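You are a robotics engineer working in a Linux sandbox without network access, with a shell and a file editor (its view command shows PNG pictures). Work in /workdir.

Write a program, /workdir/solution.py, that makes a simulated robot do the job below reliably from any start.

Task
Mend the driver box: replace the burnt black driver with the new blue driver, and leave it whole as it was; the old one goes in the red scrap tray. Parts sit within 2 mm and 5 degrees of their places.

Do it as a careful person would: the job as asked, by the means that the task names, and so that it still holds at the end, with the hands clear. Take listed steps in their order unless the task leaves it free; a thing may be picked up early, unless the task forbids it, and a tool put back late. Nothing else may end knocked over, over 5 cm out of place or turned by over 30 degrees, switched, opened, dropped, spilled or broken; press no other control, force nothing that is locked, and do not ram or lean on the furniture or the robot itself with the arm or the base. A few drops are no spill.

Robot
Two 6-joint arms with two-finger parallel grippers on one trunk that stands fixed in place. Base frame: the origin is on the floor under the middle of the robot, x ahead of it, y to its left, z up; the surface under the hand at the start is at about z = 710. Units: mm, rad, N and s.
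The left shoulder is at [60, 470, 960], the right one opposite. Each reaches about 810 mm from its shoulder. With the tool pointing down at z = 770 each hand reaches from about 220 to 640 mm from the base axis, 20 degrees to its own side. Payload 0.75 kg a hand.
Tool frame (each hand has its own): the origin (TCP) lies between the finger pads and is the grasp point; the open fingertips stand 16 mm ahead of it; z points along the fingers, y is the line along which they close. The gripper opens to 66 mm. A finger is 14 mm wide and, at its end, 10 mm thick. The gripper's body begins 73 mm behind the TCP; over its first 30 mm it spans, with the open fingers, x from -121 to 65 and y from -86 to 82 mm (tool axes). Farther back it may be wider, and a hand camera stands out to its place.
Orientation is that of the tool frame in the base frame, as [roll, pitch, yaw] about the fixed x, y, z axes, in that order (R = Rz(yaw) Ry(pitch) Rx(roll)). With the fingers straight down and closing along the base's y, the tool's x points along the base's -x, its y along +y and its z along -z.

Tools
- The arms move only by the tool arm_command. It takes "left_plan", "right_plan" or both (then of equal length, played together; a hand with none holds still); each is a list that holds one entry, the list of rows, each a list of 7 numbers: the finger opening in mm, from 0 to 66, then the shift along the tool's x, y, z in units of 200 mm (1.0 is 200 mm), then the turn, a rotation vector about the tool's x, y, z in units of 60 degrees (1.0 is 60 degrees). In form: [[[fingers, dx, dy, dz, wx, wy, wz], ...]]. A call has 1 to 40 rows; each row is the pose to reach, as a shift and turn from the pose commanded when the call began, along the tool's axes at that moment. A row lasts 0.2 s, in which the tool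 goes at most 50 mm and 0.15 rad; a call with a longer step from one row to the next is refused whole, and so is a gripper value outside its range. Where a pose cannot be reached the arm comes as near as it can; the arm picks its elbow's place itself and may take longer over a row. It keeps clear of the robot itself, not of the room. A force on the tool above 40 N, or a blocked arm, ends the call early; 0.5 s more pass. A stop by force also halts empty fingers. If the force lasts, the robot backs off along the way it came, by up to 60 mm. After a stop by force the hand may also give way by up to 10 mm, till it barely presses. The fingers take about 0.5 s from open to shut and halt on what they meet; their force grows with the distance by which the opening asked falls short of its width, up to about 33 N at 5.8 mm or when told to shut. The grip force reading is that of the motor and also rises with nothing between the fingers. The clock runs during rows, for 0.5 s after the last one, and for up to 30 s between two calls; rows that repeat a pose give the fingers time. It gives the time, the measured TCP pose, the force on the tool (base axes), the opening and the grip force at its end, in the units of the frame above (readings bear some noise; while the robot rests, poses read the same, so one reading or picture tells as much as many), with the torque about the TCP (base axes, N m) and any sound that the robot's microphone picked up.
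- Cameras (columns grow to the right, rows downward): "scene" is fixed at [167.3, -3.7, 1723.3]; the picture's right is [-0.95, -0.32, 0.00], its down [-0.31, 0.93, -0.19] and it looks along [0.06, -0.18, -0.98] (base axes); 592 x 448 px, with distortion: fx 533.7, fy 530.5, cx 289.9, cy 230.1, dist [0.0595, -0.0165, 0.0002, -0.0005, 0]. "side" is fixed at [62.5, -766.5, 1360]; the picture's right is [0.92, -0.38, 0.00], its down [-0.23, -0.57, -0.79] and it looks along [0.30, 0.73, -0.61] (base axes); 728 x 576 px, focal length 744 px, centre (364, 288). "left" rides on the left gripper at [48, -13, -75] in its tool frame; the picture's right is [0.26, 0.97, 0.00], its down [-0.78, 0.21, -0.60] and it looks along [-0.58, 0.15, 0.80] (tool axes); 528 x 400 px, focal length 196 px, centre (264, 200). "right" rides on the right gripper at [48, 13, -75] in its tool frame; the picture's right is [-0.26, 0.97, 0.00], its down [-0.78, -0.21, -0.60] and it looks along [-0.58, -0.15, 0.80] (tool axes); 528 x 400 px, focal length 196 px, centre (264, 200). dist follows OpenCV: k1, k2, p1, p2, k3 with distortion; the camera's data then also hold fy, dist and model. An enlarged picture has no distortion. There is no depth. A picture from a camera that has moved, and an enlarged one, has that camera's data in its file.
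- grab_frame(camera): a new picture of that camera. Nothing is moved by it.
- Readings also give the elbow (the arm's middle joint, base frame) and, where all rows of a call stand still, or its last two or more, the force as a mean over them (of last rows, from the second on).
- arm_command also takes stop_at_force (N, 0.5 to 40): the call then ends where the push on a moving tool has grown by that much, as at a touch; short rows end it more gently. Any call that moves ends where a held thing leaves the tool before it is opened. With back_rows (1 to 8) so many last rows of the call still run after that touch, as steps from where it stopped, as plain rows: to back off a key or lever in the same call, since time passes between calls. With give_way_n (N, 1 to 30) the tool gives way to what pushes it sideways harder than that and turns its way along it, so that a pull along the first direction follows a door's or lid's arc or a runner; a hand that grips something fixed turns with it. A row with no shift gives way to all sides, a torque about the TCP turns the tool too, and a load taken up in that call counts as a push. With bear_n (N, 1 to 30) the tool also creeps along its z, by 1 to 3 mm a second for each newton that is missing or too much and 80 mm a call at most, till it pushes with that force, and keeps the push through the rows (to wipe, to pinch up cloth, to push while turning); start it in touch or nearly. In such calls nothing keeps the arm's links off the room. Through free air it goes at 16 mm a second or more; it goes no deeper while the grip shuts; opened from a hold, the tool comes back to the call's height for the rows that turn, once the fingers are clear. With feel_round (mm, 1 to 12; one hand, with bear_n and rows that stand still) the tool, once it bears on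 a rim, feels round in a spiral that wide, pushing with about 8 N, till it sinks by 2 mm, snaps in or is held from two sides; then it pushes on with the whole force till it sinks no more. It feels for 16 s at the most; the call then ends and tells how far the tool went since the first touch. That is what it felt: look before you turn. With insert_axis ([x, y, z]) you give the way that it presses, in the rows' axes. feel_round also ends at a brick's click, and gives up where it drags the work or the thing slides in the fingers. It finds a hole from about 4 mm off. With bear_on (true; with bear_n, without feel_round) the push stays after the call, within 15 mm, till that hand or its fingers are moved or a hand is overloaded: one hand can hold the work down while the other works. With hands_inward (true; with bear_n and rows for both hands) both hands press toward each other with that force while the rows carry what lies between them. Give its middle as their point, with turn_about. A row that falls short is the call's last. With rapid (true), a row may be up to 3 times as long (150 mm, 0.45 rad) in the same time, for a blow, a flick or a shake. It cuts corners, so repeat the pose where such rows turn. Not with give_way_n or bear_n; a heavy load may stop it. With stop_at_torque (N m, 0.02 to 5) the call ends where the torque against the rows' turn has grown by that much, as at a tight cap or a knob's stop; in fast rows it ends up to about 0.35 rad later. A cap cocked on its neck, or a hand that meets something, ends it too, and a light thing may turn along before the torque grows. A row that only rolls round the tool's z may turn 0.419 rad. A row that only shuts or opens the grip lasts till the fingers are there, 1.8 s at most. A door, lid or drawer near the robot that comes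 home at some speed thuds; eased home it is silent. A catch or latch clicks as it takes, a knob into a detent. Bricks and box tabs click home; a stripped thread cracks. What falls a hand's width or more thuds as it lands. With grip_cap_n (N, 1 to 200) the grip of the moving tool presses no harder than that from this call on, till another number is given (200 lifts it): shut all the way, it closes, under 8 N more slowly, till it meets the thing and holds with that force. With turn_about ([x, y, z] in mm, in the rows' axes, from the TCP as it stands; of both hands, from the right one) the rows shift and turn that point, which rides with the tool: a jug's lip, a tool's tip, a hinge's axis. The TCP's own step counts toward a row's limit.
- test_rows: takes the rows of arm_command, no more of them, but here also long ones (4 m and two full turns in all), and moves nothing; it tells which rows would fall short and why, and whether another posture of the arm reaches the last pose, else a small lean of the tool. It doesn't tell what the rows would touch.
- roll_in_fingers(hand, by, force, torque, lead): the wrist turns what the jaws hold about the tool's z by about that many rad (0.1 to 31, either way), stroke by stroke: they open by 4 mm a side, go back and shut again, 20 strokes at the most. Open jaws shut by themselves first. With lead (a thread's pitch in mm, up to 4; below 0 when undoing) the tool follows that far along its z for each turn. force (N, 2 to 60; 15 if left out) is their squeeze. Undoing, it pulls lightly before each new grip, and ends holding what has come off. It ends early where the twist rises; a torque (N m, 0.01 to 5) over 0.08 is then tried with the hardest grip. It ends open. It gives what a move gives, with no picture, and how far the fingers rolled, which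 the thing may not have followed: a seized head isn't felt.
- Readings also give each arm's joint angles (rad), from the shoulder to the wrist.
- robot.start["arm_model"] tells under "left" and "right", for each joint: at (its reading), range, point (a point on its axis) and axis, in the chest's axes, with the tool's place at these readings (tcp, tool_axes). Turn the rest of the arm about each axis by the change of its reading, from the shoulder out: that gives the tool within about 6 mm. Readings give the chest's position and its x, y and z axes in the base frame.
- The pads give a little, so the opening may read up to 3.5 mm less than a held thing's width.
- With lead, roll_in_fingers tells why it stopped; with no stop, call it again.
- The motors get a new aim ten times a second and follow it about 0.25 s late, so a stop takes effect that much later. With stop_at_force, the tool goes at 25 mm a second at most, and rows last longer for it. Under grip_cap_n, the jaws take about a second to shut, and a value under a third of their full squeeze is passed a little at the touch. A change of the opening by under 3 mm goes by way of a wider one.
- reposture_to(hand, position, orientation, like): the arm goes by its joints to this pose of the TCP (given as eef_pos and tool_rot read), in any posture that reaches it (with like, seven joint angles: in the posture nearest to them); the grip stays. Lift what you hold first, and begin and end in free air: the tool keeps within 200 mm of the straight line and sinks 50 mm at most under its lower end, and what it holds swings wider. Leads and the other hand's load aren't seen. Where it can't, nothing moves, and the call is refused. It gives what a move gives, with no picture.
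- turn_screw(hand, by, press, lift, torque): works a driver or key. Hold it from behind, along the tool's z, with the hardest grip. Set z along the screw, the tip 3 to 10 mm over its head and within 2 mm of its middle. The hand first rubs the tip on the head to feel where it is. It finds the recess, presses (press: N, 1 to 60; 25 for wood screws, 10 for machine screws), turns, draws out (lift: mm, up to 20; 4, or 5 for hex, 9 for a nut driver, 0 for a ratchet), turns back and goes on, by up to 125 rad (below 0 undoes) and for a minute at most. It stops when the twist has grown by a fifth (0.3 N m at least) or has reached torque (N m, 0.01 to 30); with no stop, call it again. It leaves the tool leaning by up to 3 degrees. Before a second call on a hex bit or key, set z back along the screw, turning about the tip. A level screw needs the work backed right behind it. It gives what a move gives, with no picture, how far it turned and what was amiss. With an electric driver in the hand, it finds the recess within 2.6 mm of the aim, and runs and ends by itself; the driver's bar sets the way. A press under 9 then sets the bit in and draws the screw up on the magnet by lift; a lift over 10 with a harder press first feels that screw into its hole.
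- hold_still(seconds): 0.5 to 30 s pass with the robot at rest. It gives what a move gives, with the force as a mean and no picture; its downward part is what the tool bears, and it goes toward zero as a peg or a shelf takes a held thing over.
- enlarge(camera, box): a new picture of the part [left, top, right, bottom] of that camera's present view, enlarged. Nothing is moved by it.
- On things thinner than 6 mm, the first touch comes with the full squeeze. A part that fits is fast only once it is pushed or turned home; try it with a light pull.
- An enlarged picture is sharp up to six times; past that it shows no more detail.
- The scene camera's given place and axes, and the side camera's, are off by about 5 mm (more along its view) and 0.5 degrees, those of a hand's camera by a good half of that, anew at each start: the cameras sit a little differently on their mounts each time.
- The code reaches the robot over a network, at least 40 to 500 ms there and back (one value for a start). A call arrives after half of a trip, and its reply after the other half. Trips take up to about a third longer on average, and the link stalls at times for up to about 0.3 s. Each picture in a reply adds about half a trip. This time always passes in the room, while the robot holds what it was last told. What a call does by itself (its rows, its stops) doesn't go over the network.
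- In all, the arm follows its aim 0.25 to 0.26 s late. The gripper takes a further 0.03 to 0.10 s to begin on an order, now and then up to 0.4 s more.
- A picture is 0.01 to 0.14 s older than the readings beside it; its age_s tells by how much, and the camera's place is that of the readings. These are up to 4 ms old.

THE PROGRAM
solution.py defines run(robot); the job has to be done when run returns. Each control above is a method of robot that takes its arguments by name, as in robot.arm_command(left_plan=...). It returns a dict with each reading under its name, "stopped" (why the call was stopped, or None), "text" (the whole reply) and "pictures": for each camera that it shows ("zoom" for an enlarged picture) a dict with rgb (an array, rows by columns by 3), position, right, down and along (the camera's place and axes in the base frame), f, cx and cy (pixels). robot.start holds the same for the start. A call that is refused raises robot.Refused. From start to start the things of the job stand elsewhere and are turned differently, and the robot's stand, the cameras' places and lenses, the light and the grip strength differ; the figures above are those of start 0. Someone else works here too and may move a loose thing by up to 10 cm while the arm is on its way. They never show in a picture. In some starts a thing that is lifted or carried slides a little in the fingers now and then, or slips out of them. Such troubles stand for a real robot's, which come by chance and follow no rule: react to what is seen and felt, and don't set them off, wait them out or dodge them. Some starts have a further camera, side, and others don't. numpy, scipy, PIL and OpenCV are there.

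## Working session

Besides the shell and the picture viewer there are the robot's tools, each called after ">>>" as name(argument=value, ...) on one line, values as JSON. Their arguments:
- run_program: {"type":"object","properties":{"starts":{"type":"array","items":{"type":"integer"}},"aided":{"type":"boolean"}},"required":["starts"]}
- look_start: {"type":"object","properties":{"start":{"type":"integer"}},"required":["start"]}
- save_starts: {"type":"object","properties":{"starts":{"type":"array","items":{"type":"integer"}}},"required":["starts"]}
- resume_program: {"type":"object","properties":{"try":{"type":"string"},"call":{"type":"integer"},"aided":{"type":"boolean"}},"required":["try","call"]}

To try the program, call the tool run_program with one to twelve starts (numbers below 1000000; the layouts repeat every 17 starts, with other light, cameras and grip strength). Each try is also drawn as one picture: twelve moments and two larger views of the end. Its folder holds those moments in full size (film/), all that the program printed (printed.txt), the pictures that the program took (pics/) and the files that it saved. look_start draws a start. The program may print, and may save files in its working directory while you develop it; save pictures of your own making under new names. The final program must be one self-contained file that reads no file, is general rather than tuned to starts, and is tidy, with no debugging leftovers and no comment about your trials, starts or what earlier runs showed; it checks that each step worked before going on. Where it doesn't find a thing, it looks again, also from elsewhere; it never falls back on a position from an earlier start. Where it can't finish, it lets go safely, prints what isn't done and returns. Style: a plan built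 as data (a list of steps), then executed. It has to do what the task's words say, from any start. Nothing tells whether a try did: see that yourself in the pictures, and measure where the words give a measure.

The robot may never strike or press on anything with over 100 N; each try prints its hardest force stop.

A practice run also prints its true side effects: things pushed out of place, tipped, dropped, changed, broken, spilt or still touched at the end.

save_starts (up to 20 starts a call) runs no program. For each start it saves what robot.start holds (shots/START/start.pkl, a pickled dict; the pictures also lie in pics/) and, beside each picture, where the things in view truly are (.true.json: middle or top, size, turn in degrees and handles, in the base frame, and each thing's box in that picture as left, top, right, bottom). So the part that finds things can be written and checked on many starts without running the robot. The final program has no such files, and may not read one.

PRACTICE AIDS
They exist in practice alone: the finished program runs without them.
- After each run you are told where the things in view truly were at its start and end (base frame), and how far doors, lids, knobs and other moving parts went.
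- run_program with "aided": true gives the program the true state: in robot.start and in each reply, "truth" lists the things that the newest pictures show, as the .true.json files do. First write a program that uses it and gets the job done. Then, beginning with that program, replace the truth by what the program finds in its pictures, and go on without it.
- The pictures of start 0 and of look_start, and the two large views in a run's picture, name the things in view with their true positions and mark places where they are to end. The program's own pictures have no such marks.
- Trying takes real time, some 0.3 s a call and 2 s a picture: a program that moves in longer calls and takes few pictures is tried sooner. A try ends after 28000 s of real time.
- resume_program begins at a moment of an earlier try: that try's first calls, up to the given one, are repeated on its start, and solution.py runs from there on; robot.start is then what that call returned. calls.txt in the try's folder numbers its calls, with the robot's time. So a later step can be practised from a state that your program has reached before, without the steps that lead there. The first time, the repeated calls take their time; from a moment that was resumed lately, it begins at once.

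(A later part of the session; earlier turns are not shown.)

```bash
cd /workdir && cat src/c_models.py src/f_bench.py
```

```text
# ---------------------------------------------------------------- the things of the job (mm)

TABLE_Z = 710.0
BOARD_Z = TABLE_Z + 42.0
TRAY_FLOOR = 4.0
SLOTS = (-57.0, -19.0, 19.0, 57.0)
SEAT_Z = 3.0
PIN_LENGTH = 5.9
SINK_MIDDLE = 1.05
DRIVER_HEIGHT = 24.75
HOOD_HEIGHT = 35.0


def driver_blocks(burnt=False, pins=True):
    """A driver stands on the tips of its pins; its yellow end points along -x."""
    sink, board = (DARK, DARK) if burnt else (BLUE, RED)
    blocks = [(-11.95, 11.95, -9, 9, 8.4, 9.9, board, True),
              (-11.95, -6.85, -9, 9, 9.9, 9.95, YELLOW, True),
              (-11, -7.4, -1.8, 1.8, 9.9, 11.2, SCREEN, False),
              (-5.85, 7.95, -6.46, 6.46, 9.9, 13.4, sink, True)]
    blocks += [(-5.85, 7.95, y - 0.68, y + 0.68, 13.4, DRIVER_HEIGHT, sink, True) for y in np.linspace(-5.78, 5.78, 5)]
    for y in (-6.35, 6.35):
        blocks.append((-10.2, 10.2, y - 1.27, y + 1.27, PIN_LENGTH, 8.4, DARK, True))
        if pins:
            blocks.append((-9.3, 9.3, y - 0.4, y + 0.4, 0, PIN_LENGTH, SCREEN, False))
    return blocks


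def placed(blocks, x, y, z):
    return [tuple(np.add(b[:6], (x, x, y, y, z, z))) + b[6:] for b in blocks]


@lru_cache
def box_shape(drivers):
    """The box's origin is the middle of its board. drivers: "good", "unknown" or None for each slot."""
    blocks = [(-55, 55, -100, 100, -42, -1.6, METAL, False), (-49.8, 49.8, -94.6, 94.6, -1.6, 0, GREEN, True)]
    blocks += [(-20.2, 20.2, y - 2.35, y + 2.35, 0, 8.2, DARK, True) for y in (-78.8, 78.8)]
    for y, driver in zip(SLOTS, drivers):
        slot = [(-18.1, -12.95, -9.6, 9.6, 0, 0.05, YELLOW, True),
                (33.15, 43.05, -13, 3.9, 0, 8.75, WHITE, True),
                (34, 43, 8, 17, 0, 11.3, SCREEN, False)]
        slot += [(-11.5, 11.5, row - 2.3, row + 2.3, 0, 8.55, DARK, True) for row in (-6.35, 6.35)]
        if driver == "unknown":
            slot.append((-12.5, 12.5, -9.5, 9.5, 8.6, SEAT_Z + DRIVER_HEIGHT, SCREEN, False))
        elif driver:
            slot += placed(driver_blocks(pins=False), 0, 0, SEAT_Z)
        blocks += placed(slot, 0, y, 0)
    return Shape(blocks)


def hood_blocks(slots=True):
    """The hood stands on its open side, with its slotted top up."""
    x, y, z = 21.6, 82.6, HOOD_HEIGHT - 2.4
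    blocks = [(-24, 24, -85, 85, z, HOOD_HEIGHT, WHITE, True), (-x, x, -y, y, z - 0.03, z, SHADE, False)]
    for side in (-1, 1):
        blocks += [(*sorted((side * x, side * 24)), -85, 85, 0, z, WHITE, True),
                   (-x, x, *sorted((side * y, side * 85)), 0, z, WHITE, True),
                   (side * x - 0.03, side * x + 0.03, -y, y, 0.03, z, SHADE, False),
                   (-x, x, side * y - 0.03, side * y + 0.03, 0.03, z, SHADE, False)]
    return blocks + [(-15, 15, y - 2, y + 2, z - 0.06, HOOD_HEIGHT + 0.03, HOLE, slots) for y in range(-70, 71, 10)]


def finger_shape(opening, material=DARK):
    """The last 30 mm of both fingers, about the point between their pads."""
    hulls = []
    for side in (-1, 1):
        corners = []
        for back in (0, 30):
            front, rear = 4.94 + 0.19 * back, -4.94 - 0.36 * back
            inner, outer = opening / 2 - 0.17 + 0.106 * back, opening / 2 + 1.51 + 0.458 * back
            outline = ((front, inner), (front, outer), (rear, outer), (rear, inner))
            corners += [(x, side * (y + 0.011 * x), 16 - back + 0.043 * x) for x, y in outline]
        edges = [(i, (i + 1) % 4) for i in range(4)] + [(i, i + 4) for i in range(4)]
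        hulls.append((np.array(corners), material, edges))
    return Shape(hulls=hulls)


def finger_screen(opening):
    """All that the fingers may hide from their own camera."""
    hulls = []
    for side in (-1, 1):
        corners = []
        for back, inner, outer, front, rear in ((-0.6, -0.6, 2.2, 5.4, -5.6), (30, 2.2, 16.5, 11.2, -17),
                                                (45, 3.5, 36, 19, -40), (70, 5, 50, 24, -70)):
            corners += [(x, side * (opening / 2 + y), 16 - back) for x in (front, rear) for y in (inner, outer)]
        hulls += [(np.array(corners[k:k + 8]), SCREEN, []) for k in (0, 4, 8)]
    return Shape(hulls=hulls)


def tray_shape(x, y, height):
    walls = [(s * x - 1.5, s * x + 1.5, -y, y, 0, height, METAL, False) for s in (-1, 1)]
    walls += [(-x, x, s * y - 1.5, s * y + 1.5, 0, height, METAL, False) for s in (-1, 1)]
    return Shape(walls + [(-x, x, -y, y, 0, TRAY_FLOOR, METAL, False)])


SCRAP_TRAY = tray_shape(48.5, 53.5, 25)
SPARES_TRAY = tray_shape(38.5, 43.5, 9)
PLATFORM = Shape([(-500, 188, -999, 999, TABLE_Z, 835, NOTHING, False)])
NEW_DRIVER = Shape(driver_blocks(), spacing=0.5)
BURNT_DRIVER = Shape(driver_blocks(burnt=True), spacing=0.5)
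HOOD = Shape(hood_blocks())
CLOSED_BOX = Shape(box_shape((None,) * 4).blocks + hood_blocks())
OUTLINES = {HOOD: Shape(hood_blocks(slots=False)),
            CLOSED_BOX: Shape(box_shape((None,) * 4).blocks + hood_blocks(slots=False))}


def ring(x, y, z):
    return [(x, y, z), (-x, y, z), (-x, -y, z), (x, -y, z), (x, y, z)]


def on_leaflet(*points):
    """Points of the leaflet's sheet, each given by how far it is to the left and up from the middle of its foot."""
    return [(up * np.sin(LEAFLET_LEAN), left, up * np.cos(LEAFLET_LEAN)) for left, up in points]


LEAFLET_LEAN = 0.468
BOX_PATTERN = pattern(GREEN, [[(28, -90, 0), (-45, -90, 0), (-45, 90, 0), (28, 90, 0)], [(-32, -85, 0), (-32, 85, 0)],
                              [(47, -90, 0), (47, 90, 0)]],
                      [ring(60, 105, 0), ring(14, 76, HOOD_HEIGHT), [(38, -62, 7), (38, 60, 7)]])
HOOD_PATTERN = pattern(BUSY, [ring(21, 83, HOOD_HEIGHT), ring(21, 83, 14)], [ring(48, 108, 14)], 9.0)
SCRAP_PATTERN = pattern(RED, [ring(44, 49, 25), ring(30, 35, 14)], [ring(60, 65, 25), ring(60, 65, 0)], 8.0)
SPARES_PATTERN = pattern(GREEN, [ring(35, 40, 7), ring(20, 25, 7)], [ring(47, 52, 7)], 8.0)
LEAFLET_PATTERN = pattern(
    GREEN, [on_leaflet((178, 215), (90, 188)), on_leaflet((165, 232), (85, 212)), on_leaflet((42, 212), (-46, 187)),
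            on_leaflet((-88, 207), (-178, 183)), on_leaflet((174, 82), (48, 43), (28, 86)),
            on_leaflet((-18, 29), (-183, 29), (-183, 104), (-18, 104), (-18, 29))],
    [on_leaflet((195, 150), (-195, 150)), on_leaflet((195, 285), (-195, 285)), on_leaflet((3, 15), (3, 130)),
     on_leaflet((155, 110), (55, 82)), on_leaflet((-35, 66), (-170, 66)), on_leaflet((190, 45), (90, 15)),
     on_leaflet((200, 20), (200, 270)), on_leaflet((-202, 20), (-202, 270))])
LEAFLET = Shape(hulls=[(np.array([(x, y, z) for x, z in ((-12, 0), (134, 285), (200, 0)) for y in (-220, 220)]),
                        NOTHING, [])])


def resting(blocks, axis, degrees):
    """A part's pose when it has rolled over by an angle and lies on a level surface."""
    R = turn(np.radians(degrees) * np.eye(3)[axis])
    corners = np.array([corner for b in blocks for corner in product(b[0:2], b[2:4], b[4:6])])
    middle = R @ (corners.min(0) + corners.max(0)) / 2
    return pose((*-middle[:2], -(corners @ R[2]).min()), R)


DRIVER_STOPS = [resting(driver_blocks(), *roll) for roll in ((0, 0), (0, 99.7), (0, -99.7), (1, 105), (1, -112.3))]
DRIVER_RESTS = DRIVER_STOPS + [resting(driver_blocks(), *roll) for roll in [*product((0, 1), (-74, 74)), (0, 180)]]
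DRIVER_LEANS = [resting(driver_blocks(), *roll) for roll in ((0, 15), (0, -15), (1, 20), (1, -20))]
HOOD_STOPS = [resting(hood_blocks(), 0, degrees) for degrees in (0, 90, -90)]
HOOD_ROLLS = [resting(hood_blocks(), 1, degrees) for degrees in range(0, 360, 30)]
HOOD_RESTS = HOOD_STOPS + HOOD_ROLLS[3::3]


# ---------------------------------------------------------------- what is known of the bench

Grasp = namedtuple("Grasp", "pose width opening cost firm")
HALF_TURN = flat_pose(0, 0, 0, np.pi)


def grasp_pose(pad, heading, tilt):
    """The fingers' pose that has the place 5 mm behind their tips at the point pad."""
    return pose(pad, pointing_down(heading, tilt)) @ pose((0, 0, -11))


def squared(hold):
    """A part's pose in the fingers once their pads have turned it to lie flat against them."""
    normal = hold[:3, :3] @ np.round(hold[1, :3])
    return nudged(hold, np.r_[0, 0, 0, np.cross(normal, (0, 1, 0))], about=11 * UP)


def driver_grasps():
    """By the heat sink from above, at a pinch also askew, or by the board's edges from all round. Those squarely
    across the fins are firm enough to plug."""
    grasps = []
    for quarter, degrees in product(range(4), range(-180, 180, 5)):
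        heading, tilt, lengthwise = quarter * np.pi / 2, np.radians(degrees), quarter % 2
        if abs(degrees) <= 60:
            T = grasp_pose((SINK_MIDDLE, 0, 14.5 + 5 * np.cos(tilt) + 5 * abs(np.sin(tilt))), heading, tilt)
            width, opening = (13.8, 28.0) if lengthwise else (12.9, 24.0)
            firm = not lengthwise and abs(degrees) <= 35
            grasps.append(Grasp(T, width, opening, (degrees / 35) ** 2 + 0.3 * lengthwise, firm))
            grasps += [Grasp(flat_pose(0, 0, 0, askew) @ T, width + 1, 28.0, grasps[-1].cost + 4, False)
                       for askew in (-0.3, 0.3) if degrees % 10 == 0]
        if abs(degrees) >= 50 and degrees % 10 == 0:
            T = grasp_pose((0, 0, 9.5 + 1.5 * np.cos(tilt)), heading, tilt)
            grasps.append(Grasp(T, 18.0 + 6 * lengthwise, 36.0, 1.8, False))
    return grasps


def hood_grasps():
    """Across the hood, from any of its four long sides. Those in the middle of its top are firm enough to plug."""
    grasps = []
    for side, heading, along, degrees in product(range(4), (np.pi / 2, -np.pi / 2), (0, -60, 60), range(-60, 61, 5)):
        width, height = (35.0, 48.0) if side % 2 else (48.0, 35.0)
        for depth, play in (7.0 if side % 2 else 12.0, 18.0), (7.0, 8.0):
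            T = inverse(HOOD_ROLLS[3 * side]) @ grasp_pose((0, along, height - depth), heading, np.radians(degrees))
            firm = not side and not along and abs(degrees) <= 25 and depth > 10
            clear = room_left([T], hand_points(width + play), [(pose(HOOD.middle), HOOD.corners[-1] - HOOD.middle)])
            if (firm or degrees % 15 == 0) and clear[0] >= 0:
                grasps.append(Grasp(T, width, width + play, (degrees / 35) ** 2 + abs(along) / 40 + 15 / play, firm))
    return grasps


class Part:
    """A thing that gets carried. It is plugged into the box, lies loose at a pose, is held, or is lost.

    rests: the ways in which it can lie, stops: those in which it may be left to change the grip (upright first),
    leans: poses from which it falls upright. hover and touch: the heights over its home at which it clears all
    and at which it meets its seat, leeway: how far off it may be then.
    """

    def __init__(self, name, shape, colours, grasps, rests, stops, leans, hover, touch, leeway):
        self.name, self.shape, self.colours, self.grasps = name, shape, colours, grasps
        self.rests, self.stops, self.leans = rests, stops, leans
        self.hover, self.touch, self.leeway = hover, touch, leeway
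        self.home = None
        self.plugged = self.doubted = self.confirmed = False
        self.pose = self.last_pose = None
        self.hand = self.grasp = self.hold = None

    @property
    def missing(self):
        return not self.plugged and not self.hand and (self.pose is None or self.doubted)


def solid(T, x0, x1, y0, y1, z0, z1):
    low, high = np.array([x0, y0, z0], float), np.array([x1, y1, z1], float)
    return T @ pose((low + high) / 2), (high - low) / 2


def over(shape, T, point):
    return bool(np.all(np.abs(apply(inverse(T), point)[:2]) < shape.corners[-1, :2]))


class Bench:
    def __init__(self):
        self.box = self.scrap_tray = self.spares_tray = self.leaflet = None
        self.slots = ("unknown",) * 4
        self.table = np.zeros((0, 2))
        driver = driver_grasps(), DRIVER_RESTS, DRIVER_STOPS, DRIVER_LEANS, 40.0, 6.4, (1.3, 0.8, 0.05, 0.05, 0.05)
        hood = hood_grasps(), HOOD_RESTS, HOOD_STOPS, [], 45.0, 8.2, (1.3, 1.3, 0.025, 0.04, 0.015)
        self.hood = Part("hood", HOOD, (BUSY,), *hood)
        self.burnt = Part("burnt driver", BURNT_DRIVER, (DARK, YELLOW), *driver)
        self.spare = Part("new driver", NEW_DRIVER, (BLUE, RED, YELLOW), *driver)
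        self.parts = (self.hood, self.burnt, self.spare)
        self.hood.home, self.hood.plugged = np.eye(4), True

    def turn_box_round(self):
        """Take in that the box stands the other way round than was thought."""
        self.box, self.hood.home = self.box @ HALF_TURN, HALF_TURN @ self.hood.home

    def pose_of(self, part):
        if part.hand:
            return part.hand.pose @ part.hold
        return self.box @ part.home if part.plugged and self.box is not None else part.pose

    def trays(self):
        trays = (SCRAP_TRAY, self.scrap_tray), (SPARES_TRAY, self.spares_tray)
        return [(shape, T) for shape, T in trays if T is not None]

    def support(self, point):
        """The height of the surface under a point."""
        if over(CLOSED_BOX, self.box, point):
            return BOARD_Z
        return TABLE_Z + TRAY_FLOOR * any(over(shape, T, point) for shape, T in self.trays())

    def settled(self, part, T):
        """The pose in which a part rests on what is under it that is nearest to a given one."""
        rest = max(part.rests, key=lambda rest: rest[2, :3] @ T[2, :3])
        return on_level(T @ inverse(rest), self.support(apply(T, part.shape.middle))) @ rest

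    def known_parts(self, without):
        return [(p, self.pose_of(p)) for p in self.parts if p is not without and self.pose_of(p) is not None]

    def held(self):
        return [(part.shape, self.pose_of(part)) for part in self.parts if part.hand]

    def bodies(self, without=None):
        """Shapes with their poses, for telling what hides what in a picture. The box comes first."""
        bodies = [(box_shape(self.slots), self.box)] + [(p.shape, T) for p, T in self.known_parts(without)]
        bodies += self.trays() + [(PLATFORM, np.eye(4)), (LEAFLET, self.leaflet)]
        return [(shape, T) for shape, T in bodies if T is not None]

    def solids(self, without=None):
        """Blocks (pose, half sizes) that a hand has to keep clear of. The table comes first."""
        solids = [solid(np.eye(4), -500, 1500, -999, 999, 0, TABLE_Z), solid(np.eye(4), -500, 185, -999, 999, 0, 835)]
        if self.box is None:
            return solids
        solids += [solid(self.box, -56, 56, -101, 101, -42, 0), solid(self.box, -21, 44, -81, 81, 0, 11.5)]
        solids += [solid(self.box, -12, 12, y - 9, y + 9, 0, 28) for y, driver in zip(SLOTS, self.slots) if driver]
        for part, T in self.known_parts(without):
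            if not part.hand:
                solids.append((T @ pose(part.shape.middle), np.ptp(part.shape.corners, axis=0) / 2 + 2))
        for shape, T in self.trays():
            solids += [solid(T, *np.add(block[:6], (-3, 3, -3, 3, -9, 0.5))) for block in shape.blocks]
        if self.leaflet is not None:
            solids.append(solid(self.leaflet @ pose(rotation=turn((0, LEAFLET_LEAN, 0))), -10, 200, -222, 222, 0, 310))
        return solids
```

```bash
cd /workdir && cat src/i_job.py
```

```text
# ---------------------------------------------------------------- handling


def moved(A, B):
    twist = twist_between(A, B)
    return length(twist[:3]) > 12 or length(twist[3:]) > 0.15


class Job:
    def __init__(self, robot):
        self.hands = [Hand(robot, side) for side in ("left", "right")]
        self.cameras = [FixedCamera(robot, name) for name in ("scene", "side") if name in robot.start["pictures"]]
        self.bench = Bench()

    # ------------------------------------------------------------ going about

    def load(self, hand):
        """The part that a hand holds. One that has left the fingers is noted as lost."""
        for part in self.bench.parts:
            if part.hand is hand:
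                if hand.holds(part.grasp):
                    return part
                part.last_pose, part.hand = hand.pose @ part.hold, None
                raise Trouble(f"the {part.name} slipped out of the fingers")

    def go(self, hand, goal, opening=None):
        hand.move(*plan_way(self.bench, hand, goal, self.load(hand), opening), opening=opening)
        self.load(hand)

    def park(self, hand):
        side = 1 if hand.side == "left" else -1
        place = pose((300, 340 * side, PARKING_Z), pointing_down(-side * np.radians(50), np.radians(25)))
        if length((hand.pose - place)[:3, 3]) > 45:
            self.go(hand, place)

    def travel(self, hand, goal, opening=None):
        """Take a hand to a pose, with the other one out of the way."""
        self.park(self.hands[hand is self.hands[0]])
        self.go(hand, goal, opening)

    def look_from_above(self, point, distance, facing=None):
        free = [hand for hand in self.hands if not self.load(hand)]
        hand, lookout = plan_lookout(self.bench, free, point, distance, facing)
        self.travel(hand, lookout, OPEN)
        return hand

    # ------------------------------------------------------------ looking

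    def survey(self):
        """Find the box, sight each free hand on it, and find the trays, the leaflet and the bare table."""
        bench = self.bench
        for hand in self.hands:
            self.park(hand)
        for camera in self.cameras + self.hands:
            views = [camera.look()]
            fit = find_box(bench, views[0], *WHOLE_BENCH)
            if fit is not None:
                break
        else:
            raise Trouble("the box is nowhere to be seen")
        bench.box = on_level(fit.pose, BOARD_Z)
        bench.table = bare_table(bench, views[0])
        for hand in self.hands:
            if not self.load(hand):
                self.travel(hand, plan_lookout(bench, [hand], bench.box[:3, 3], 280, 0.0)[1], OPEN)
                if len(hand.finger_views) < 3:
                    hand.find_fingers()
                views.append(see_box(bench, hand, hand.look()))
        bench.scrap_tray = bench.spares_tray = bench.leaflet = None
        bench.scrap_tray = find_flat(bench, SCRAP_PATTERN, views, *WHOLE_BENCH)
        bench.spares_tray = find_flat(bench, SPARES_PATTERN, views, *WHOLE_BENCH)
        bench.leaflet = find_flat(bench, LEAFLET_PATTERN, views, *WHOLE_BENCH, np.radians(range(-45, 46, 3)))

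    def search(self, part):
        """Find a part whose place isn't known: with the fixed cameras, then with the hands from place to place."""
        bench = self.bench
        if part.last_pose is None:
            part.last_pose = bench.box
        for hand in self.hands:
            self.park(hand)
        before = part.last_pose
        if any(find_loose(bench, part, camera, 450) for camera in self.cameras):
            part.confirmed = not moved(before, part.pose)
            return
        for x, y, facing in ((0, 0, None), (60, 0, np.pi / 2), (60, 0, -np.pi / 2), (0, 180, None), (0, -180, None)):
            point = np.array([*(part.last_pose[:2, 3] + (x, y)), TABLE_Z])
            if find_loose(bench, part, self.look_from_above(point, 260, facing), 450):
                return
        raise Trouble(f"the {part.name} is nowhere to be seen")

    def observe(self, hand, part):
        """Renew a part's pose from a hand that is near it. From some sides a part hardly shows; it is then taken
        to be where the fixed cameras have seen it again."""
        if part.plugged:
            see_box(self.bench, hand, hand.look())
        elif not find_loose(self.bench, part, hand, 140) and not part.confirmed:
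            part.doubted = True
            raise Trouble(f"the {part.name} is not where it was")

    def close_view(self, part, hand):
        """A view of a part near its home, with enough of the box to tell where that is."""
        if part is self.bench.hood:
            return hand.look()
        nearby = apply(self.bench.box @ part.home, list(product((-25, 45), (-45, 45), (0, 20))))
        return hand.look(np.vstack([nearby, apply(self.bench.pose_of(part), part.shape.corners)]))

    def offset(self, part):
        """Measure how far a held part is from its home, along and about the box's axes."""
        bench, hand = self.bench, part.hand
        self.load(hand)
        view = self.close_view(part, hand)
        if not see_hold(bench, part, view):
            raise Trouble(f"the {part.name} sits badly in the fingers")
        see_box(bench, hand, view, (5, 3, 2, 1, 0.6))
        return twist_between(part.home, inverse(bench.box) @ bench.pose_of(part))

    # ------------------------------------------------------------ taking and leaving

    def reach_for(self, part, hand, grasp):
        """Bring the open fingers round a part. Tells whether it lay where it was thought to."""
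        expected = self.bench.pose_of(part)
        top = apply(expected, part.shape.corners)[:, 2].max()
        for distance in max(60.0, top + 40 - (expected @ grasp.pose)[2, 3]), 24.0:
            goal = backed(self.bench.pose_of(part) @ grasp.pose, distance)
            if distance > 24:
                self.travel(hand, goal, grasp.opening)
            else:
                hand.move(goal, pace=12)
            self.observe(hand, part)
            if moved(expected, self.bench.pose_of(part)):
                return False
        hand.descend(self.bench.pose_of(part) @ grasp.pose)
        return True

    def take(self, part, hand, grasp):
        hand.ease()
        hand.grip(SHUT)
        if not -4 < hand.width - grasp.width < 2:
            width = hand.width
            self.withdraw(hand, grasp.opening)
            raise Trouble(f"the fingers shut to {width:.0f} mm, which is not on the {part.name}")
        resting_at = self.bench.pose_of(part)
        part.hand, part.grasp, part.hold = hand, grasp, squared(inverse(grasp.pose))
        part.plugged, part.pose = False, None
        if over(CLOSED_BOX, self.bench.box, resting_at[:3, 3]):
            self.unplug(part)
        hand.move(raised(resting_at @ grasp.pose, 40), pace=10, touching=True)
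        self.load(hand)

    def unplug(self, part):
        """Pull harder bit by bit, so that the hand doesn't fly up when the part lets go."""
        hand, gripped = part.hand, part.hand.pose
        hand.heard = ""
        for pull in 4, 7, 10, 13, 17, 22:
            hand.push(gripped, pull)
            self.load(hand)
            if "pop" in hand.heard or hand.pose[2, 3] > gripped[2, 3] + 6:
                return
        part.hand, part.plugged = None, True
        hand.ease()
        self.withdraw(hand, part.grasp.opening)
        raise Trouble(f"the {part.name} does not come off")

    def withdraw(self, hand, opening):
        hand.grip(opening)
        hand.move(raised(hand.pose, 45), pace=10, touching=True)

    def let_go(self, part):
        hand = part.hand
        part.pose = part.last_pose = self.bench.pose_of(part)
        part.hand, part.doubted = None, False
        self.withdraw(hand, part.grasp.opening)

    def set_down(self, part, place):
        """Lower a held part till the surface bears it, and let go."""
        hand = part.hand
        goal = place @ inverse(part.hold)
        hand.move(raised(goal, 12), pace=10)
        for depth in (4, 9, 14, 19):
            hand.move(raised(goal, -depth), pace=4, touching=True)
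            self.load(hand)
            if hand.pose[2, 3] > goal[2, 3] - depth + 2.5:
                break
        hand.ease()
        self.let_go(part)
        part.pose = part.last_pose = self.bench.settled(part, part.pose)

    def plug_in(self, part):
        """Lower a held part onto its home till it touches squarely, then push till it clicks. The catch is weak,
        so the hand keeps leaning on the part a little till the fingers are open."""
        bench, hand = self.bench, part.hand

        def over_home(x, y, z):
            return bench.box @ pose((x, y, z)) @ part.home @ inverse(part.hold)

        lead, may_have_slid = np.zeros(2), True
        for _ in range(8):
            hand.move(over_home(*lead, part.touch + 9), pace=8)
            if may_have_slid:
                self.offset(part)
            hand.heard = ""
            hand.move(over_home(*lead, part.touch - 2), pace=4, touching=True)
            miss = self.offset(part)
            may_have_slid = square = np.all(np.abs(miss[[0, 1, 3, 4, 5]]) < part.leeway)
            if square:
                for force in 8, 13, 18:
                    if not attempt(hand.push, over_home(*miss[:2], 0), -force) or hand.latched:
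                        break
                hand.push(hand.pose, -0.5)
                if hand.latched:
                    return self.let_go(part)
            lead -= 0.7 * np.clip(miss[:2], -3, 3)
        raise Trouble(f"the {part.name} does not go in")

    def check_seated(self, part, hand):
        bench, part.plugged = self.bench, True
        view = see_box(bench, hand, self.close_view(part, hand))
        fitting = fit_slotted if part is bench.hood else fit_shape
        home = bench.box @ part.home
        fit = fitting(part.shape, home, [view], (3, 2, 1, 0.6), [2] * 3 + [0.04] * 3, bench.bodies(part))
        off = twist_between(home, fit.pose)
        if not hand.latched or fit.share < 0.5 or length(off[:3]) > 2 or length(off[3:]) > np.radians(5):
            part.plugged = False
            raise Trouble(f"the {part.name} is not fast in its place")

    def pick_up(self, part, hand, grasp):
        try:
            if self.reach_for(part, hand, grasp):
                self.take(part, hand, grasp)
        except Trouble:
            part.doubted = True
            raise
        finally:
            part.confirmed = False
        self.check_hold(part)

    def check_hold(self, part):
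        """The burnt driver is as dark as the fingers, and need not land precisely."""
        if part.hand and part is not self.bench.burnt:
            see_hold(self.bench, part, part.hand.look(apply(self.bench.pose_of(part), part.shape.corners * 1.5)))

    def put_away(self, part, place, may_leave=None):
        hand = part.hand
        self.travel(hand, raised(place @ inverse(part.hold), part.hover))
        if not may_leave or may_leave(hand):
            self.check_hold(part)
            self.set_down(part, place)
            self.observe(hand, part)

    def put_home(self, part):
        """The hood hides the box from the hand that holds it, so that hand first looks from beside it."""
        bench, hand = self.bench, part.hand

        def above():
            return raised(bench.box @ part.home @ inverse(part.hold), part.hover)

        if part is bench.hood:
            self.travel(hand, plan_sidestep(bench, part, above()))
            see_box(bench, hand, hand.look(), (16, 12, 8, 5, 3, 2, 1, 0.6))
        self.travel(hand, above())
        expected = bench.box
        self.offset(part)
        if not moved(expected, bench.box):
            self.plug_in(part)
            self.check_seated(part, hand)

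    def bring(self, part, goals, arrived, plug=False, may_leave=None):
        """Carry a part to one of the places that goals() gives with their costs, changing the grip if need be,
        till arrived() says that it is there."""
        bench = self.bench
        for _ in range(16):
            if part.missing:
                self.search(part)
            if not part.hand and arrived():
                return
            hand, grasp, place, final = plan_carry(bench, self.hands, part, *goals(), plug)
            held, target = part.hand, (place if part.hand else bench.pose_of(part)) @ grasp.pose
            try:
                if not held:
                    self.pick_up(part, hand, grasp)
                elif final and plug:
                    self.put_home(part)
                else:
                    self.put_away(part, place, final and may_leave)
            except Trouble:
                if not held or hand.holds(grasp):
                    hand.misgivings.append(target)
                raise
        raise Trouble(f"the {part.name} does not get to its place")

    def plug(self, part):
        self.bring(part, lambda: ([self.bench.box @ part.home], 0.0), lambda: part.plugged, plug=True)

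    # ------------------------------------------------------------ the steps

    def look_round(self):
        for hand in self.hands:
            if not hand.finger_views:
                hand.find_fingers()
                self.park(hand)
                hand.find_fingers()
        for camera in self.cameras:
            camera.view = camera.look()
        self.survey()
        self.search(self.bench.spare)

    def take_hood_off(self):
        bench, hood = self.bench, self.bench.hood

        def goals():
            places = free_places(bench, hood, hood.stops[:1], 60)
            if not places:
                raise Trouble("the table has no room for the hood")
            xy = np.array(places)[:, :2, 3]
            to_spare, to_box = (np.linalg.norm(xy - T[:2, 3], axis=1) for T in (bench.spare.last_pose, bench.box))
            return places, np.maximum(0, 190 - to_spare) / 40 + to_box / 300 + np.maximum(0, 170 - abs(xy[:, 1])) / 100

        def stands_aside():
            T = bench.pose_of(hood)
            return T[2, 2] > 0.98 and room_left([T], part_points(hood, room=6.0), bench.solids(hood)[1:])[0] >= 0

        self.bring(hood, goals, stands_aside)

    def find_burnt_driver(self):
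        see_slots(self.bench, self.look_from_above(self.bench.box[:3, 3], 200, yaw_of(self.bench.box)))

    def scrap_burnt_driver(self):
        bench, burnt = self.bench, self.bench.burnt

        def tray():
            if bench.scrap_tray is None:
                raise Trouble("the scrap tray is nowhere to be seen")
            return bench.scrap_tray

        def goals():
            spots = list(product(((0, 0), (-12, 0), (12, 0), (0, -15), (0, 15)), range(0, 360, 30), burnt.stops))
            return ([tray() @ flat_pose(*xy, TRAY_FLOOR, np.radians(yaw)) @ rest for xy, yaw, rest in spots],
                    [length(xy) / 20 + 2 * (1 - rest[2, 2]) for xy, _, rest in spots])

        def lies_in_tray():
            middle = apply(inverse(tray()) @ bench.pose_of(burnt), BURNT_DRIVER.middle)
            return bool(np.all(middle < (42, 47, 30)) and np.all(middle[:2] > (-42, -47)))

        def tray_is_below(hand):
            expected, bench.scrap_tray = tray(), None
            bench.scrap_tray = find_flat(bench, SCRAP_PATTERN, [hand.look()], expected[:2, 3], (140, 140))
            return length((tray() - expected)[:3, 3]) < 12

        self.bring(burnt, goals, lies_in_tray, may_leave=tray_is_below)

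    def fit_new_driver(self):
        self.plug(self.bench.spare)

    def put_hood_back(self):
        self.plug(self.bench.hood)

    def clear_hands(self):
        for hand in self.hands:
            self.park(hand)

    # ------------------------------------------------------------ when something has gone wrong

    def free_hands(self):
        """Note what the hands have lost, and lift them away from the things."""
        for hand in self.hands:
            attempt(self.load, hand)
            if hand.pose[2, 3] < BOARD_Z + 70:
                opening = hand.opening if self.load(hand) else min(OPEN, max(hand.opening, hand.width + 8))
                hand.ease()
                hand.grip(opening)
                hand.move(raised(hand.pose, 35), pace=10, touching=True)

    def find_lost_parts(self):
        for part in self.bench.parts:
            if part.last_pose is not None and part.missing:
                self.search(part)

    def recover(self):
        for remedy in self.free_hands, self.find_lost_parts, self.survey:
            attempt(remedy)

    def lay_down(self, part):
        places = free_places(self.bench, part, part.rests, 24)
        self.put_away(part, plan_carry(self.bench, self.hands, part, places).place)

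    def give_up(self):
        attempt(self.free_hands)
        for part in self.bench.parts:
            for _ in range(2):
                if part.hand:
                    attempt(self.lay_down, part)
        attempt(self.clear_hands)


def attempt(action, *arguments):
    """Do something, and tell whether it worked."""
    try:
        action(*arguments)
    except Trouble as trouble:
        print(f"trouble: {trouble}")
        return False
    return True


PLAN = [("find the box, the trays and the new driver", Job.look_round),
        ("take the hood off and set it down", Job.take_hood_off),
        ("find the burnt driver", Job.find_burnt_driver),
        ("put the burnt driver in the scrap tray", Job.scrap_burnt_driver),
        ("plug the new driver in", Job.fit_new_driver),
        ("put the hood back", Job.put_hood_back),
        ("move the hands clear", Job.clear_hands)]
ATTEMPTS = 7


def run(robot):
    job = Job(robot)
    for number, (words, step) in enumerate(PLAN):
        for failures in range(ATTEMPTS):
            if failures:
                job.recover()
            if attempt(step, job):
                print(f"done: {words}")
                break
        else:
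            job.give_up()
            print("not done: " + "; ".join(words for words, _ in PLAN[number:]))
            return
```

```bash
cd /workdir && cat src/g_planner.py exp/ds.py exp/t47.py exp/t48.py
```

```text
# ---------------------------------------------------------------- choosing hands, grasps and ways

Carry = namedtuple("Carry", "hand grasp place final")
HOVER = 30.0
REGRASP_COST = 4.0
TIGHTEST = -0.25


@lru_cache
def hand_points(opening):
    """Points all over the hand (x, y, z, the room each needs, the further room it likes to have)."""
    points = []
    for back, side in product((0, 4, 9, 15, 22, 30, 40, 50, 60), (-1, 1)):
        xs = np.linspace(-5 - 0.4 * back, 5 + 0.19 * back + max(0.0, 0.4 * (back - 35)), 3)
        points += [(x, side * (opening / 2 + y), 16 - back) for x in xs for y in (0.1 * back, 1.7 + 0.46 * back)]
    points += product((-38, 26), np.linspace(-84, 84, 7), (-72, -95))
    points += [(x, y, z) for x, z in ((42, -80), (56, -74), (63, -85)) for y in (-20, 0, 20)]
    points += [(x, y, z) for x, z in ((-70, -105), (-110, -90), (-121, -106), (-78, -135)) for y in (-22, 0, 22)]
    points += product((-35, 35), (-40, 40), (-135, -180, -225))
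    points = np.array(points, np.float32)
    back = np.minimum(16 - points[:, 2:], 110)
    return np.hstack([points, 0.5 + 0.06 * back, 2.5 + 0.15 * back])


def part_points(part, T=np.eye(4), room=3.0):
    """The same for the outline of a part at a pose."""
    spans = [np.linspace(a, b, int((b - a) / 25) + 2) for a, b in zip(part.shape.corners[0], part.shape.corners[-1])]
    points = apply(T, list(product(*spans)))
    return np.hstack([points, np.full((len(points), 2), (room, 12.0))])


def room_left(poses, points, solids):
    """For each pose: 1 if the points have all the room they like, 0 if what they need, TIGHTEST if next to none."""
    poses, points = np.asarray(poses, np.float32), np.asarray(points, np.float32)
    extent = np.linalg.norm(points[:, :3], axis=1).max() + 25
    least = np.ones(len(poses), np.float32)
    for T, half in solids:
        local = inverse(T).astype(np.float32) @ poses
        near = np.flatnonzero(((np.abs(local[:, :3, 3]) - half).max(1) < extent) & (least >= TIGHTEST))
        for batch in np.array_split(near, len(near) // 2000 + 1):
            gaps = np.abs(local[batch, :3, :3] @ points[:, :3].T + local[batch, :3, 3:]) - np.float32(half)[:, None]
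            least[batch] = np.minimum(least[batch], ((gaps.max(1) - points[:, 3]) / points[:, 4]).min(1, initial=1))
    return least


def own_platform(hand):
    """The robot keeps a hand off its platform by that hand's readings."""
    return solid(pose(hand.bias[:3]), -500, 185, -999, 999, 0, 835)


def efforts(hand, poses, points, solids):
    """How hard each pose of the fingers is to take up from above; infinite if it can't be."""
    cost = np.full(len(poses), np.inf)
    able = np.flatnonzero(poses[:, 2, 2] < -0.45)
    if len(able):
        reads = hand.as_read(poses[able])
        strain = np.maximum(hand.chain.strain(reads), hand.chain.strain(raised(reads, HOVER)))
        able, strain = able[strain <= 1], strain[strain <= 1]
        room = room_left(poses[able], points, solids + [own_platform(hand)])
        cramp = np.where(room < TIGHTEST, np.inf, 2 * (1 - room) ** 2 + 30 * np.maximum(-room, 0))
        cost[able] = 2 * strain ** 2 + cramp + 1 + poses[able, 2, 2]
    return cost + 2.5 * sum(apart(poses, T) < 25 for T in hand.misgivings)


def pressing_efforts(hand, place, grasps):
    """An arm that is nearly stretched gives way too much to press a part home well."""
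    spans = hand.chain.span(hand.as_read(place @ np.array([grasp.pose for grasp in grasps])))
    return 0.4 * np.maximum(np.linalg.norm(spans, axis=-1) + 40 - hand.chain.upper_arm - hand.chain.forearm, 0)


def grasp_efforts(hand, places, grasps, solids):
    """The efforts of holding a part at each place (rows) with each grasp (columns)."""
    costs = np.empty((len(places), len(grasps)))
    for opening in {grasp.opening for grasp in grasps}:
        columns = [k for k, grasp in enumerate(grasps) if grasp.opening == opening]
        poses = np.array(places)[:, None] @ np.array([grasps[k].pose for k in columns])
        each = efforts(hand, poses.reshape(-1, 4, 4), hand_points(opening), solids)
        costs[:, columns] = each.reshape(len(places), -1)
    return costs


def free_places(bench, part, rests, most):
    """Poses for a part on free spots of the table near the box."""
    spots = bench.table[np.argsort(np.linalg.norm(bench.table - bench.box[:2, 3], axis=1))]
    poses = np.array([[flat_pose(x, y, TABLE_Z, yaw) for yaw in np.radians(range(0, 360, 30))] for x, y in spots])
    if not len(poses):
        return []
    room = room_left(poses.reshape(-1, 4, 4), part_points(part, room=15.0), bench.solids(part)[1:])
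    free = room.reshape(len(spots), -1) >= 0
    if part is bench.hood:
        for end in -55, 55:
            ends = (poses @ (0, end, 0, 1))[..., None, :2]
            free &= np.linalg.norm(ends - spots, axis=-1).min(-1) < 25
    free[np.cumsum(free.any(1)) > most] = False
    return [T @ rest for T in poses[free] for rest in rests]


def plan_carry(bench, hands, part, goals, goal_costs=0.0, plug=False):
    """The first carry of the cheapest way to bring a part to one of the goals, with stops to change the grip."""
    solids, start = bench.solids(part), bench.pose_of(part)
    grasps = part.grasps + ([part.grasp._replace(pose=inverse(part.hold))] if part.hand else [])
    own, weak = np.array([g.cost for g in grasps]), np.where([g.firm for g in grasps], 0, np.inf)

    def table(places):
        return np.array([grasp_efforts(hand, places, grasps, solids) for hand in hands])

    if part.hand:
        take = np.full((len(hands), len(grasps)), np.inf)
        take[hands.index(part.hand), -1] = 0
    else:
        take = table([start])[:, 0] + own + (weak if part.plugged else 0)
    finish = table(goals) + np.reshape(goal_costs, (-1, 1))
    if plug:
        finish += weak + own + [[pressing_efforts(hand, goal, grasps) for goal in goals] for hand in hands]
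    places, onward = list(goals), finish
    if (take + finish.min(1)).min() > REGRASP_COST + 1 and np.isfinite(take).any():
        rests, leans = (part.stops[:1], []) if start[2, 2] > 0.7 else (part.stops, part.leans)
        stops = free_places(bench, part, rests + leans, 24)
        if stops:
            at_stops = table(stops) + np.array([[length((T - bench.box)[:2, 3]) / 400] for T in stops])
            kind = np.arange(len(stops)) % len(rests + leans)
            leaning = kind >= len(rests)
            places += stops
            for _ in range(3):
                from_stop = (at_stops + own + onward.min(1)[:, None]).min((0, 2))
                from_stop = from_stop[np.arange(len(stops)) - kind * leaning] + 0.3 * leaning
                onward = np.concatenate([finish, at_stops + from_stop[:, None] + REGRASP_COST], 1)
    turning = np.array([length(turn_vector(inverse(start) @ place)) for place in places])
    total = take[:, None] + onward + 0.25 * turning[:, None]
    if not np.isfinite(total.min()):
        part.doubted = True
        raise Trouble(f"no hand can carry the {part.name} from where it is")
    h, p, g = np.unravel_index(total.argmin(), total.shape)
    return Carry(hands[h], grasps[g], places[p], p < len(goals))


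def plan_lookout(bench, hands, point, distance, facing=None):
    """A hand and a pose from which its camera has a point in the free part of its picture."""
    angles = list(product(np.radians(range(-180, 180, 15)), np.radians(range(-20, 50, 10))))
    costs, choices = [], []
    for hand in hands:
        eye = apply(inverse(hand.fingers), hand.camera.eye)
        seen = eye + distance * (0.9 * hand.camera.axes[2] - 0.42 * hand.camera.axes[1])
        poses = np.array([pose(point, pointing_down(*pair)) @ pose(-seen) for pair in angles])
        askew = 0 if facing is None else 3 * (1 - np.cos(np.array(angles)[:, 0] - facing))
        turning = 0.1 * np.abs(hand.chain.joints(hand.as_read(poses)) - hand.joints).max(1)
        leaning = 3 * (1 + poses[:, 2, 2])
        costs += list(efforts(hand, poses, hand_points(OPEN), bench.solids()) + askew + turning + leaning)
        choices += [(hand, T) for T in poses]
    if not np.isfinite(min(costs)):
        raise Trouble("no hand can get a view of the place")
    return choices[int(np.argmin(costs))]


def loaded_points(opening, load):
    points = hand_points(round(opening))
    return np.vstack([points, part_points(load, load.hold)]) if load else points


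def plan_sidestep(bench, load, above):
    """A pose beside a given one, from which a hand's camera sees past its load what is below that one."""
    hand = load.hand
    poses = np.array([above @ pose((0, hand.camera.eye[1] + aside, 0)) for aside in (-75, 75, -45, 45, 0)])
    costs = efforts(hand, poses, loaded_points(hand.width, load), bench.solids(load)) + (0, 0, 3, 3, 9)
    return poses[costs.argmin()] if np.isfinite(costs.min()) else above


def plan_way(bench, hand, goal, load=None, opening=None):
    """Poses that lead the fingers up from where they are, over all things and down to a goal."""
    points = loaded_points(max(hand.width, opening or 0), load)
    solids, ends, ways = bench.solids(load) + [own_platform(hand)], (hand.pose, goal), []
    for level, pull_in in product((BOARD_Z + 55, BOARD_Z + 110, BOARD_Z + 190), (0, 70, 150)):
        tops = [raised(T, max(0.0, level - apply(T, points[:, :3])[:, 2].min())) for T in ends]
        knots = [hand.chain.joints(hand.as_read(T)) for T in tops]
        if pull_in:
            inward = [hand.chain.shoulder[:2] - T[:2, 3] for T in tops]
            near = [shifted(T, (*(pull_in * way / length(way)), 0)) for T, way in zip(tops, inward)]
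            knots[1:1] = [hand.chain.joints(hand.as_read(T)) for T in near]
        way = [ends[0], tops[0]]
        for a, b in zip(knots, knots[1:]):
            count = int(np.ceil(np.abs((b - a) * (4.5, 4.5, 3.5, 2, 2, 1.1)).max() / 0.26)) + 1
            way += [hand.as_seen(hand.chain.forward(q)[0]) for q in np.linspace(a, b, count + 1)[1:-1]]
        way += [tops[1], goal]
        dense = np.array([T for A, B in zip(way, way[1:]) for T in between(A, B, 12.0, 0.1)])
        room = room_left(dense[np.minimum(*(apart(dense, T) for T in ends)) > 20], points, solids).min(initial=1)
        ways.append((min(room, 0.4), -len(ways), way[1:]))
        if room >= 0.4:
            break
    room, _, way = max(ways, key=lambda entry: entry[:2])
    if room < TIGHTEST - 0.05:
        raise Trouble(f"the {hand.side} hand has no free way")
    return way


# dataset of dropped drivers (runs/032_*): for run,bench,recs,truth in cases(): ...
import glob,sys,pickle,time
for f in sorted(glob.glob(globals().get('SRC','/workdir/src')+'/[a-z]_*.py')): exec(open(f).read())
_s=open('/workdir/exp/pm.py').read(); exec(_s[_s.index('def draw'):])
np.set_printoptions(precision=1,suppress=True,linewidth=200)
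def mkview(d):
    v=View.__new__(View); v.rgb=d['rgb'].astype(np.float32); v.size=np.array(v.rgb.shape[1::-1],float)
    for k in 'eye','axes','focal','centre','radial': setattr(v,k,d[k])
    v.blurred={}; v.screens=[(finger_screen(66.0),T) for T in d['screens']]; v.earlier=None if d['earlier'] is None else d['earlier'].astype(np.float32); return v
_B=Bench()
def cases(only=None):
    for f in sorted(glob.glob('/workdir/runs/03[23]_*/ds.pkl')):
        run=f.split('/')[3][-3:]
        if only and run not in only: continue
        D=pickle.load(open(f,'rb')); s=D['state']; b=copy(_B); b.hood,b.burnt,b.spare=b.parts=tuple(copy(p) for p in _B.parts)
        for k in 'box','scrap_tray','spares_tray','leaflet','slots','table': setattr(b,k,s[k])
        b.hood.plugged=False; b.hood.pose=s['hood']; b.burnt.home=b.spare.home=s['home']
        b.burnt.last_pose,b.spare.last_pose=s['last']['burnt'],s['last']['spare']
        off=np.r_[b.box[:2,3]-D['truth']['box']['centre'][:2],0]
        truth={k:(np.array(t['centre'])+off,t['yaw']+90,t['tilt']) for k,t in D['truth'].items() if k!='box' and t['centre'][2]>700}
        for r in D['records']: r['view']=mkview(r['view'])
        yield run,b,D['records'],truth
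def describe(T,shape=NEW_DRIVER):
    return apply(T,shape.middle),np.degrees(yaw_of(T)),np.degrees(np.arccos(np.clip(T[2,2],-1,1)))
def judge(T,t):
    if T is None: return 'NONE'
    p,y,ti=describe(T); d=p-t[0]
    return '%s(%.0f %.0f %.0f y%+.0f t%+.0f)'%('ok' if abs(ti-t[2])<9 and length(d)<22 else 'BAD',*d,(y-t[1]+180)%360-180,ti-t[2])
exec(open('/workdir/exp/ds.py').read())
for run,b,recs,truth in cases(sys.argv[1].split(',')):
    for k,t in truth.items():
        part=getattr(b,k); line=[]
        for r in recs:
            v=r['view']
            if r['kind']=='wide' and r['part'] in (None,k):
                sp=likeliest(driver_spots(b,part,v),99); d=[length((p-t[0])[:2]) for p in sp]
                line.append('%s#%s/%d'%(r['cam'][:2],next((i for i,x in enumerate(d) if x<25),'-'),len(d)))
            if r['kind']=='zoom' and r['part']==k:
                sp=[p for p in likeliest(driver_spots(b,part,v),99) if length((p-t[0])[:2])<25]
                line.append(r['cam'][:2]+':'+(judge(driver_at(b,part,v,sp[0]),t) if sp else 'nospot'))
        print(run,k,t[0].round(),t[2],' '.join(line),flush=True)
exec(open('/workdir/exp/ds.py').read())
def crop(v,img,P,R=45,n=200):
    u,d=v.project(np.array(P,float)); s=R*v.focal[0]/d; h=n/2
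    return cv2.warpAffine(img,np.array([[h/s,0,h-u[0]*h/s],[0,h/s,h-u[1]*h/s]]),(n,n),flags=cv2.INTER_LINEAR)
ims=[]
for run,b,recs,truth in cases(sys.argv[1].split(',')):
    k=sys.argv[2]; t=truth[k]; part=getattr(b,k)
    R=[r for r in recs if r['kind']=='wide' and r['cam']=='scene']+[r for r in recs if r['kind']=='zoom' and r['part']==k]
    for r in (R[0],R[1],R[2],R[-1]):
        v=r['view']; free=v.unhidden(b.bodies(part),b.support(t[0])+16,part.colours)
        ims.append(crop(v,(255*(v.rgb/255)**.65).astype(np.uint8),t[0])); cv2.putText(ims[-1],run+r['cam'],(4,14),0,.5,(255,255,0),1)
        a,c=v.tint(part.colours[0]),v.tint(YELLOW)
        ims.append(crop(v,(np.dstack([a,np.maximum(a,c),np.maximum(a*(1-c),.4*(1-free))])*255).astype(np.uint8),t[0]))
save(ims,8)
```

```bash
cd /workdir && ls runs | grep 032; cat exp/collect.py; time python exp/t47.py 170,171,172,173,174,175,177,178,180,182,184,186
```

```text
032_start170
032_start171
032_start172
032_start173
032_start174
032_start175
032_start177
032_start178
032_start180
032_start182
032_start184
032_start186
DS=[]
def vdict(v): return dict(rgb=v.rgb.astype(np.uint8),eye=v.eye,axes=v.axes,focal=v.focal,centre=v.centre,radial=v.radial,screens=[T for _,T in v.screens],earlier=None if v.earlier is None else v.earlier.astype(np.uint8))
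def drop_burnt(job):
    INJECT['burnt driver']=(.08,.75); attempt(job.scrap_burnt_driver); attempt(job.free_hands); attempt(job.load,job.hands[0]); attempt(job.load,job.hands[1])
def drop_new(job):
    INJECT['new driver']=(.3,1.0); attempt(job.fit_new_driver); attempt(job.free_hands); attempt(job.load,job.hands[0]); attempt(job.load,job.hands[1])
def collect(job):
    b=job.bench; R=job.hands[0].robot; rng=np.random.default_rng(int(abs(b.box[0,3])*1000)); TR={}
    def note():
        for t in R.truth or []:
            if 'centre' not in t: continue
            if t['name']=='stepper driver box': TR['box']=t
            if t['name']=='burnt black driver': TR['burnt']=t
        if 'box' in TR:
            for t in R.truth or []:
                if t['name']=='blue driver' and 'centre' in t:
                    d=np.subtract(t['centre'],TR['box']['centre'])
                    if not(abs(d[0])<2.5 and abs(d[2]-32)<1.5 and min(abs(d[1]-y) for y in (-57,19,57))<2.5): TR['spare']=t
    def rec(kind,cam,v,part=None):
        note(); DS.append(dict(kind=kind,cam=getattr(cam,'side',None) or cam.name,part=part,view=vdict(v),fingers=getattr(cam,'pose',None)))
    job.clear_hands()
    for cam in job.cameras:
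        rec('wide',cam,cam.look()); rec('box',cam,cam.look(apply(b.box,CLOSED_BOX.corners)))
    for cam in job.cameras:
        for k in 'burnt','spare':
            if k in TR: rec('zoom',cam,cam.look(around(np.array(TR[k]['centre']),42)),k)
    for k in 'burnt','spare':
        if k in TR and TR[k]['centre'][2]>700:
            P=np.array(TR[k]['centre'])
            for dist in 260,175:
                try: hand=job.look_from_above(P+(*rng.uniform(-25,25,2),0),dist,rng.uniform(-2,2))
                except Trouble as t: print('no view',t); continue
                rec('wide',hand,hand.look(),k); rec('zoom',hand,hand.look(around(P+(*rng.uniform(-6,6,2),0),42)),k)
    state=dict(box=b.box,scrap_tray=b.scrap_tray,spares_tray=b.spares_tray,leaflet=b.leaflet,slots=b.slots,table=b.table,hood=b.hood.pose,
               last={'burnt':b.burnt.last_pose,'spare':b.spare.last_pose},home=b.burnt.home)
    pickle.dump(dict(records=DS,state=state,truth=TR),open('ds.pkl','wb')); LOG.clear()
    builtins.print({k:(t['centre'],t['yaw'],t['tilt']) for k,t in TR.items() if k!='box'})
_print=print
def print(*a,**k):
    if str(a[0]).startswith('trouble'): TRACE.append(str(a[0]))
    else: _print(*a,**k)
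PLAN[3:]=[('drop burnt',drop_burnt),('drop new',drop_new),('collect',collect)]
170 burnt [ 263. -194.  721.] 105 sc#-/15 si#-/22 sc:nospot si:nospot ri#-/11 ri:nospot ri#0/10 ri:NONE
170 spare [446.   6. 718.] 100 sc#0/3 si#0/4 sc:ok(-1 1 1 y+180 t-0) si:ok(0 8 0 y+179 t-0) le#0/1 le:ok(-0 -7 1 y-180 t-0) le#0/2 le:ok(6 -12 2 y+180 t-1)
171 burnt [ 446. -104.  764.] 0 sc#3/24 si#2/18 sc:ok(1 1 0 y+1 t+1) si:BAD(16 5 6 y+0 t+21) ri#3/24 ri:ok(-2 -2 -0 y+0 t+0) ri#4/15 ri:ok(-1 1 -1 y+1 t+1)
171 spare [516. -43. 722.] 180 sc#-/0 si#-/3 sc:nospot si:nospot ri#-/4 ri:nospot le#-/2 le:nospot
172 burnt [ 338. -117.  722.] 0 sc#-/14 si#-/22 sc:nospot si:NONE ri#1/16 ri:nospot ri#1/10 ri:BAD(-1 4 -4 y-1 t+28)
172 spare [471. -98. 722.] 0 sc#0/4 si#0/4 ri#0/1 ri:ok(-5 2 -3 y+0 t+1) ri#0/1 ri:ok(-3 -1 -2 y-0 t+1)
173 burnt [253. -66. 722.] 0 sc#-/15 si#-/11 sc:nospot si:nospot le#-/11 le:nospot ri#0/15 ri:NONE
173 spare [424. 251. 722.] 180 sc#-/2 si#-/3 sc:nospot si:nospot le#-/0 le:nospot le#-/0 le:nospot
174 burnt [295. -44. 765.] 0 sc#5/16 si#4/18 sc:ok(1 0 -1 y+1 t+0) si:NONE ri#2/14 ri:ok(3 -1 -1 y+0 t+0) ri#2/12 ri:ok(-2 2 -1 y+0 t+0)
174 spare [554.  38. 724.] 116 sc#0/3 si#3/4 sc:ok(-1 1 3 y+148 t+3) si:ok(4 11 0 y+147 t+1) le#0/1 le:ok(-6 5 7 y+151 t+8) le#0/1 le:ok(-9 -6 -4 y+146 t+1)
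175 burnt [ 407. -141.  765.] 0 sc#4/17 si#6/18 sc:NONE si:NONE ri#3/12 ri:ok(-2 4 -2 y-0 t+1) ri#3/14 ri:NONE
175 spare [426.  76. 722.] 180 sc#-/1 si#-/4 sc:nospot si:nospot le#-/4 le:nospot le#-/0 le:nospot
177 burnt [ 391. -178.  722.] 0 sc#-/10 si#-/6 sc:nospot si:nospot ri#-/16 ri:NONE ri#0/13 ri:NONE
177 spare [423. -58. 760.] 100 sc#0/4 si#0/2 sc:ok(-0 -0 1 y+180 t-0) si:NONE ri#0/4 ri:ok(-2 -4 2 y-180 t-1) ri#0/2 ri:ok(1 -4 2 y+180 t-0)
178 burnt [ 357. -157.  718.] 100 sc#0/17 si#3/28 sc:BAD(6 6 11 y+40 t+43) si:ok(4 -6 0 y+179 t-0) ri#0/20 ri:ok(-2 -1 -1 y-180 t+0) ri#2/9 ri:ok(-8 -5 -2 y-180 t-0)
178 spare [ 632. -142.  718.] 100 sc#0/4 si#0/4 sc:ok(-0 1 0 y-180 t-1) si:ok(3 -7 0 y-180 t-1) ri#0/4 ri:ok(-14 -8 -2 y+180 t+1) ri#0/2 ri:ok(-13 -4 -8 y-180 t+0)
180 burnt [410.  53. 765.] 54 sc#2/13 si#5/21 sc:ok(0 -1 5 y+0 t-1) si:ok(0 1 3 y+1 t+0) le#7/15 le:NONE le#1/6 le:ok(3 -2 -6 y+2 t+6)
180 spare [635.  39. 721.] 105 sc#3/4 si#0/4 sc:ok(6 0 -0 y+180 t+0) si:ok(-0 1 -0 y-180 t-0) ri#0/1 ri:ok(-11 3 -6 y-176 t+1) le#-/0 le:nospot
182 burnt [285. -59. 718.] 100 sc#-/16 si#-/14 sc:ok(6 1 1 y+180 t-0) si:nospot ri#1/12 ri:NONE ri#-/11 ri:NONE
182 spare [ 502. -152.  718.] 100 sc#0/2 si#0/4 sc:ok(1 2 -0 y+179 t-0) si:ok(-4 -11 1 y+180 t-1) ri#0/1 ri:ok(7 -3 3 y-180 t-1) ri#0/1 ri:ok(5 2 0 y+179 t-1)
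184 burnt [ 371. -224.  726.] 180 sc#1/12 si#2/21 sc:NONE si:NONE ri#3/8 ri:NONE ri#1/13 ri:ok(-2 -2 0 y-7 t-0)
184 spare [440. 123. 722.] 0 sc#0/3 si#0/4 sc:ok(-0 0 -1 y+0 t+0) si:ok(2 -0 -1 y-0 t+0) le#0/1 le:ok(-7 1 -1 y-1 t+1) le#0/1 le:ok(-7 1 0 y-1 t+0)
186 spare [301.  45. 718.] 100 sc#0/3 si#0/6 sc:ok(1 -1 0 y+180 t-0) si:ok(-6 6 0 y+180 t-0) le#0/5 le:ok(4 2 2 y-180 t-0) le#0/7 le:ok(4 1 1 y-179 t+0)
real	2m36.526s
user	2m35.198s
sys	0m1.692s
```

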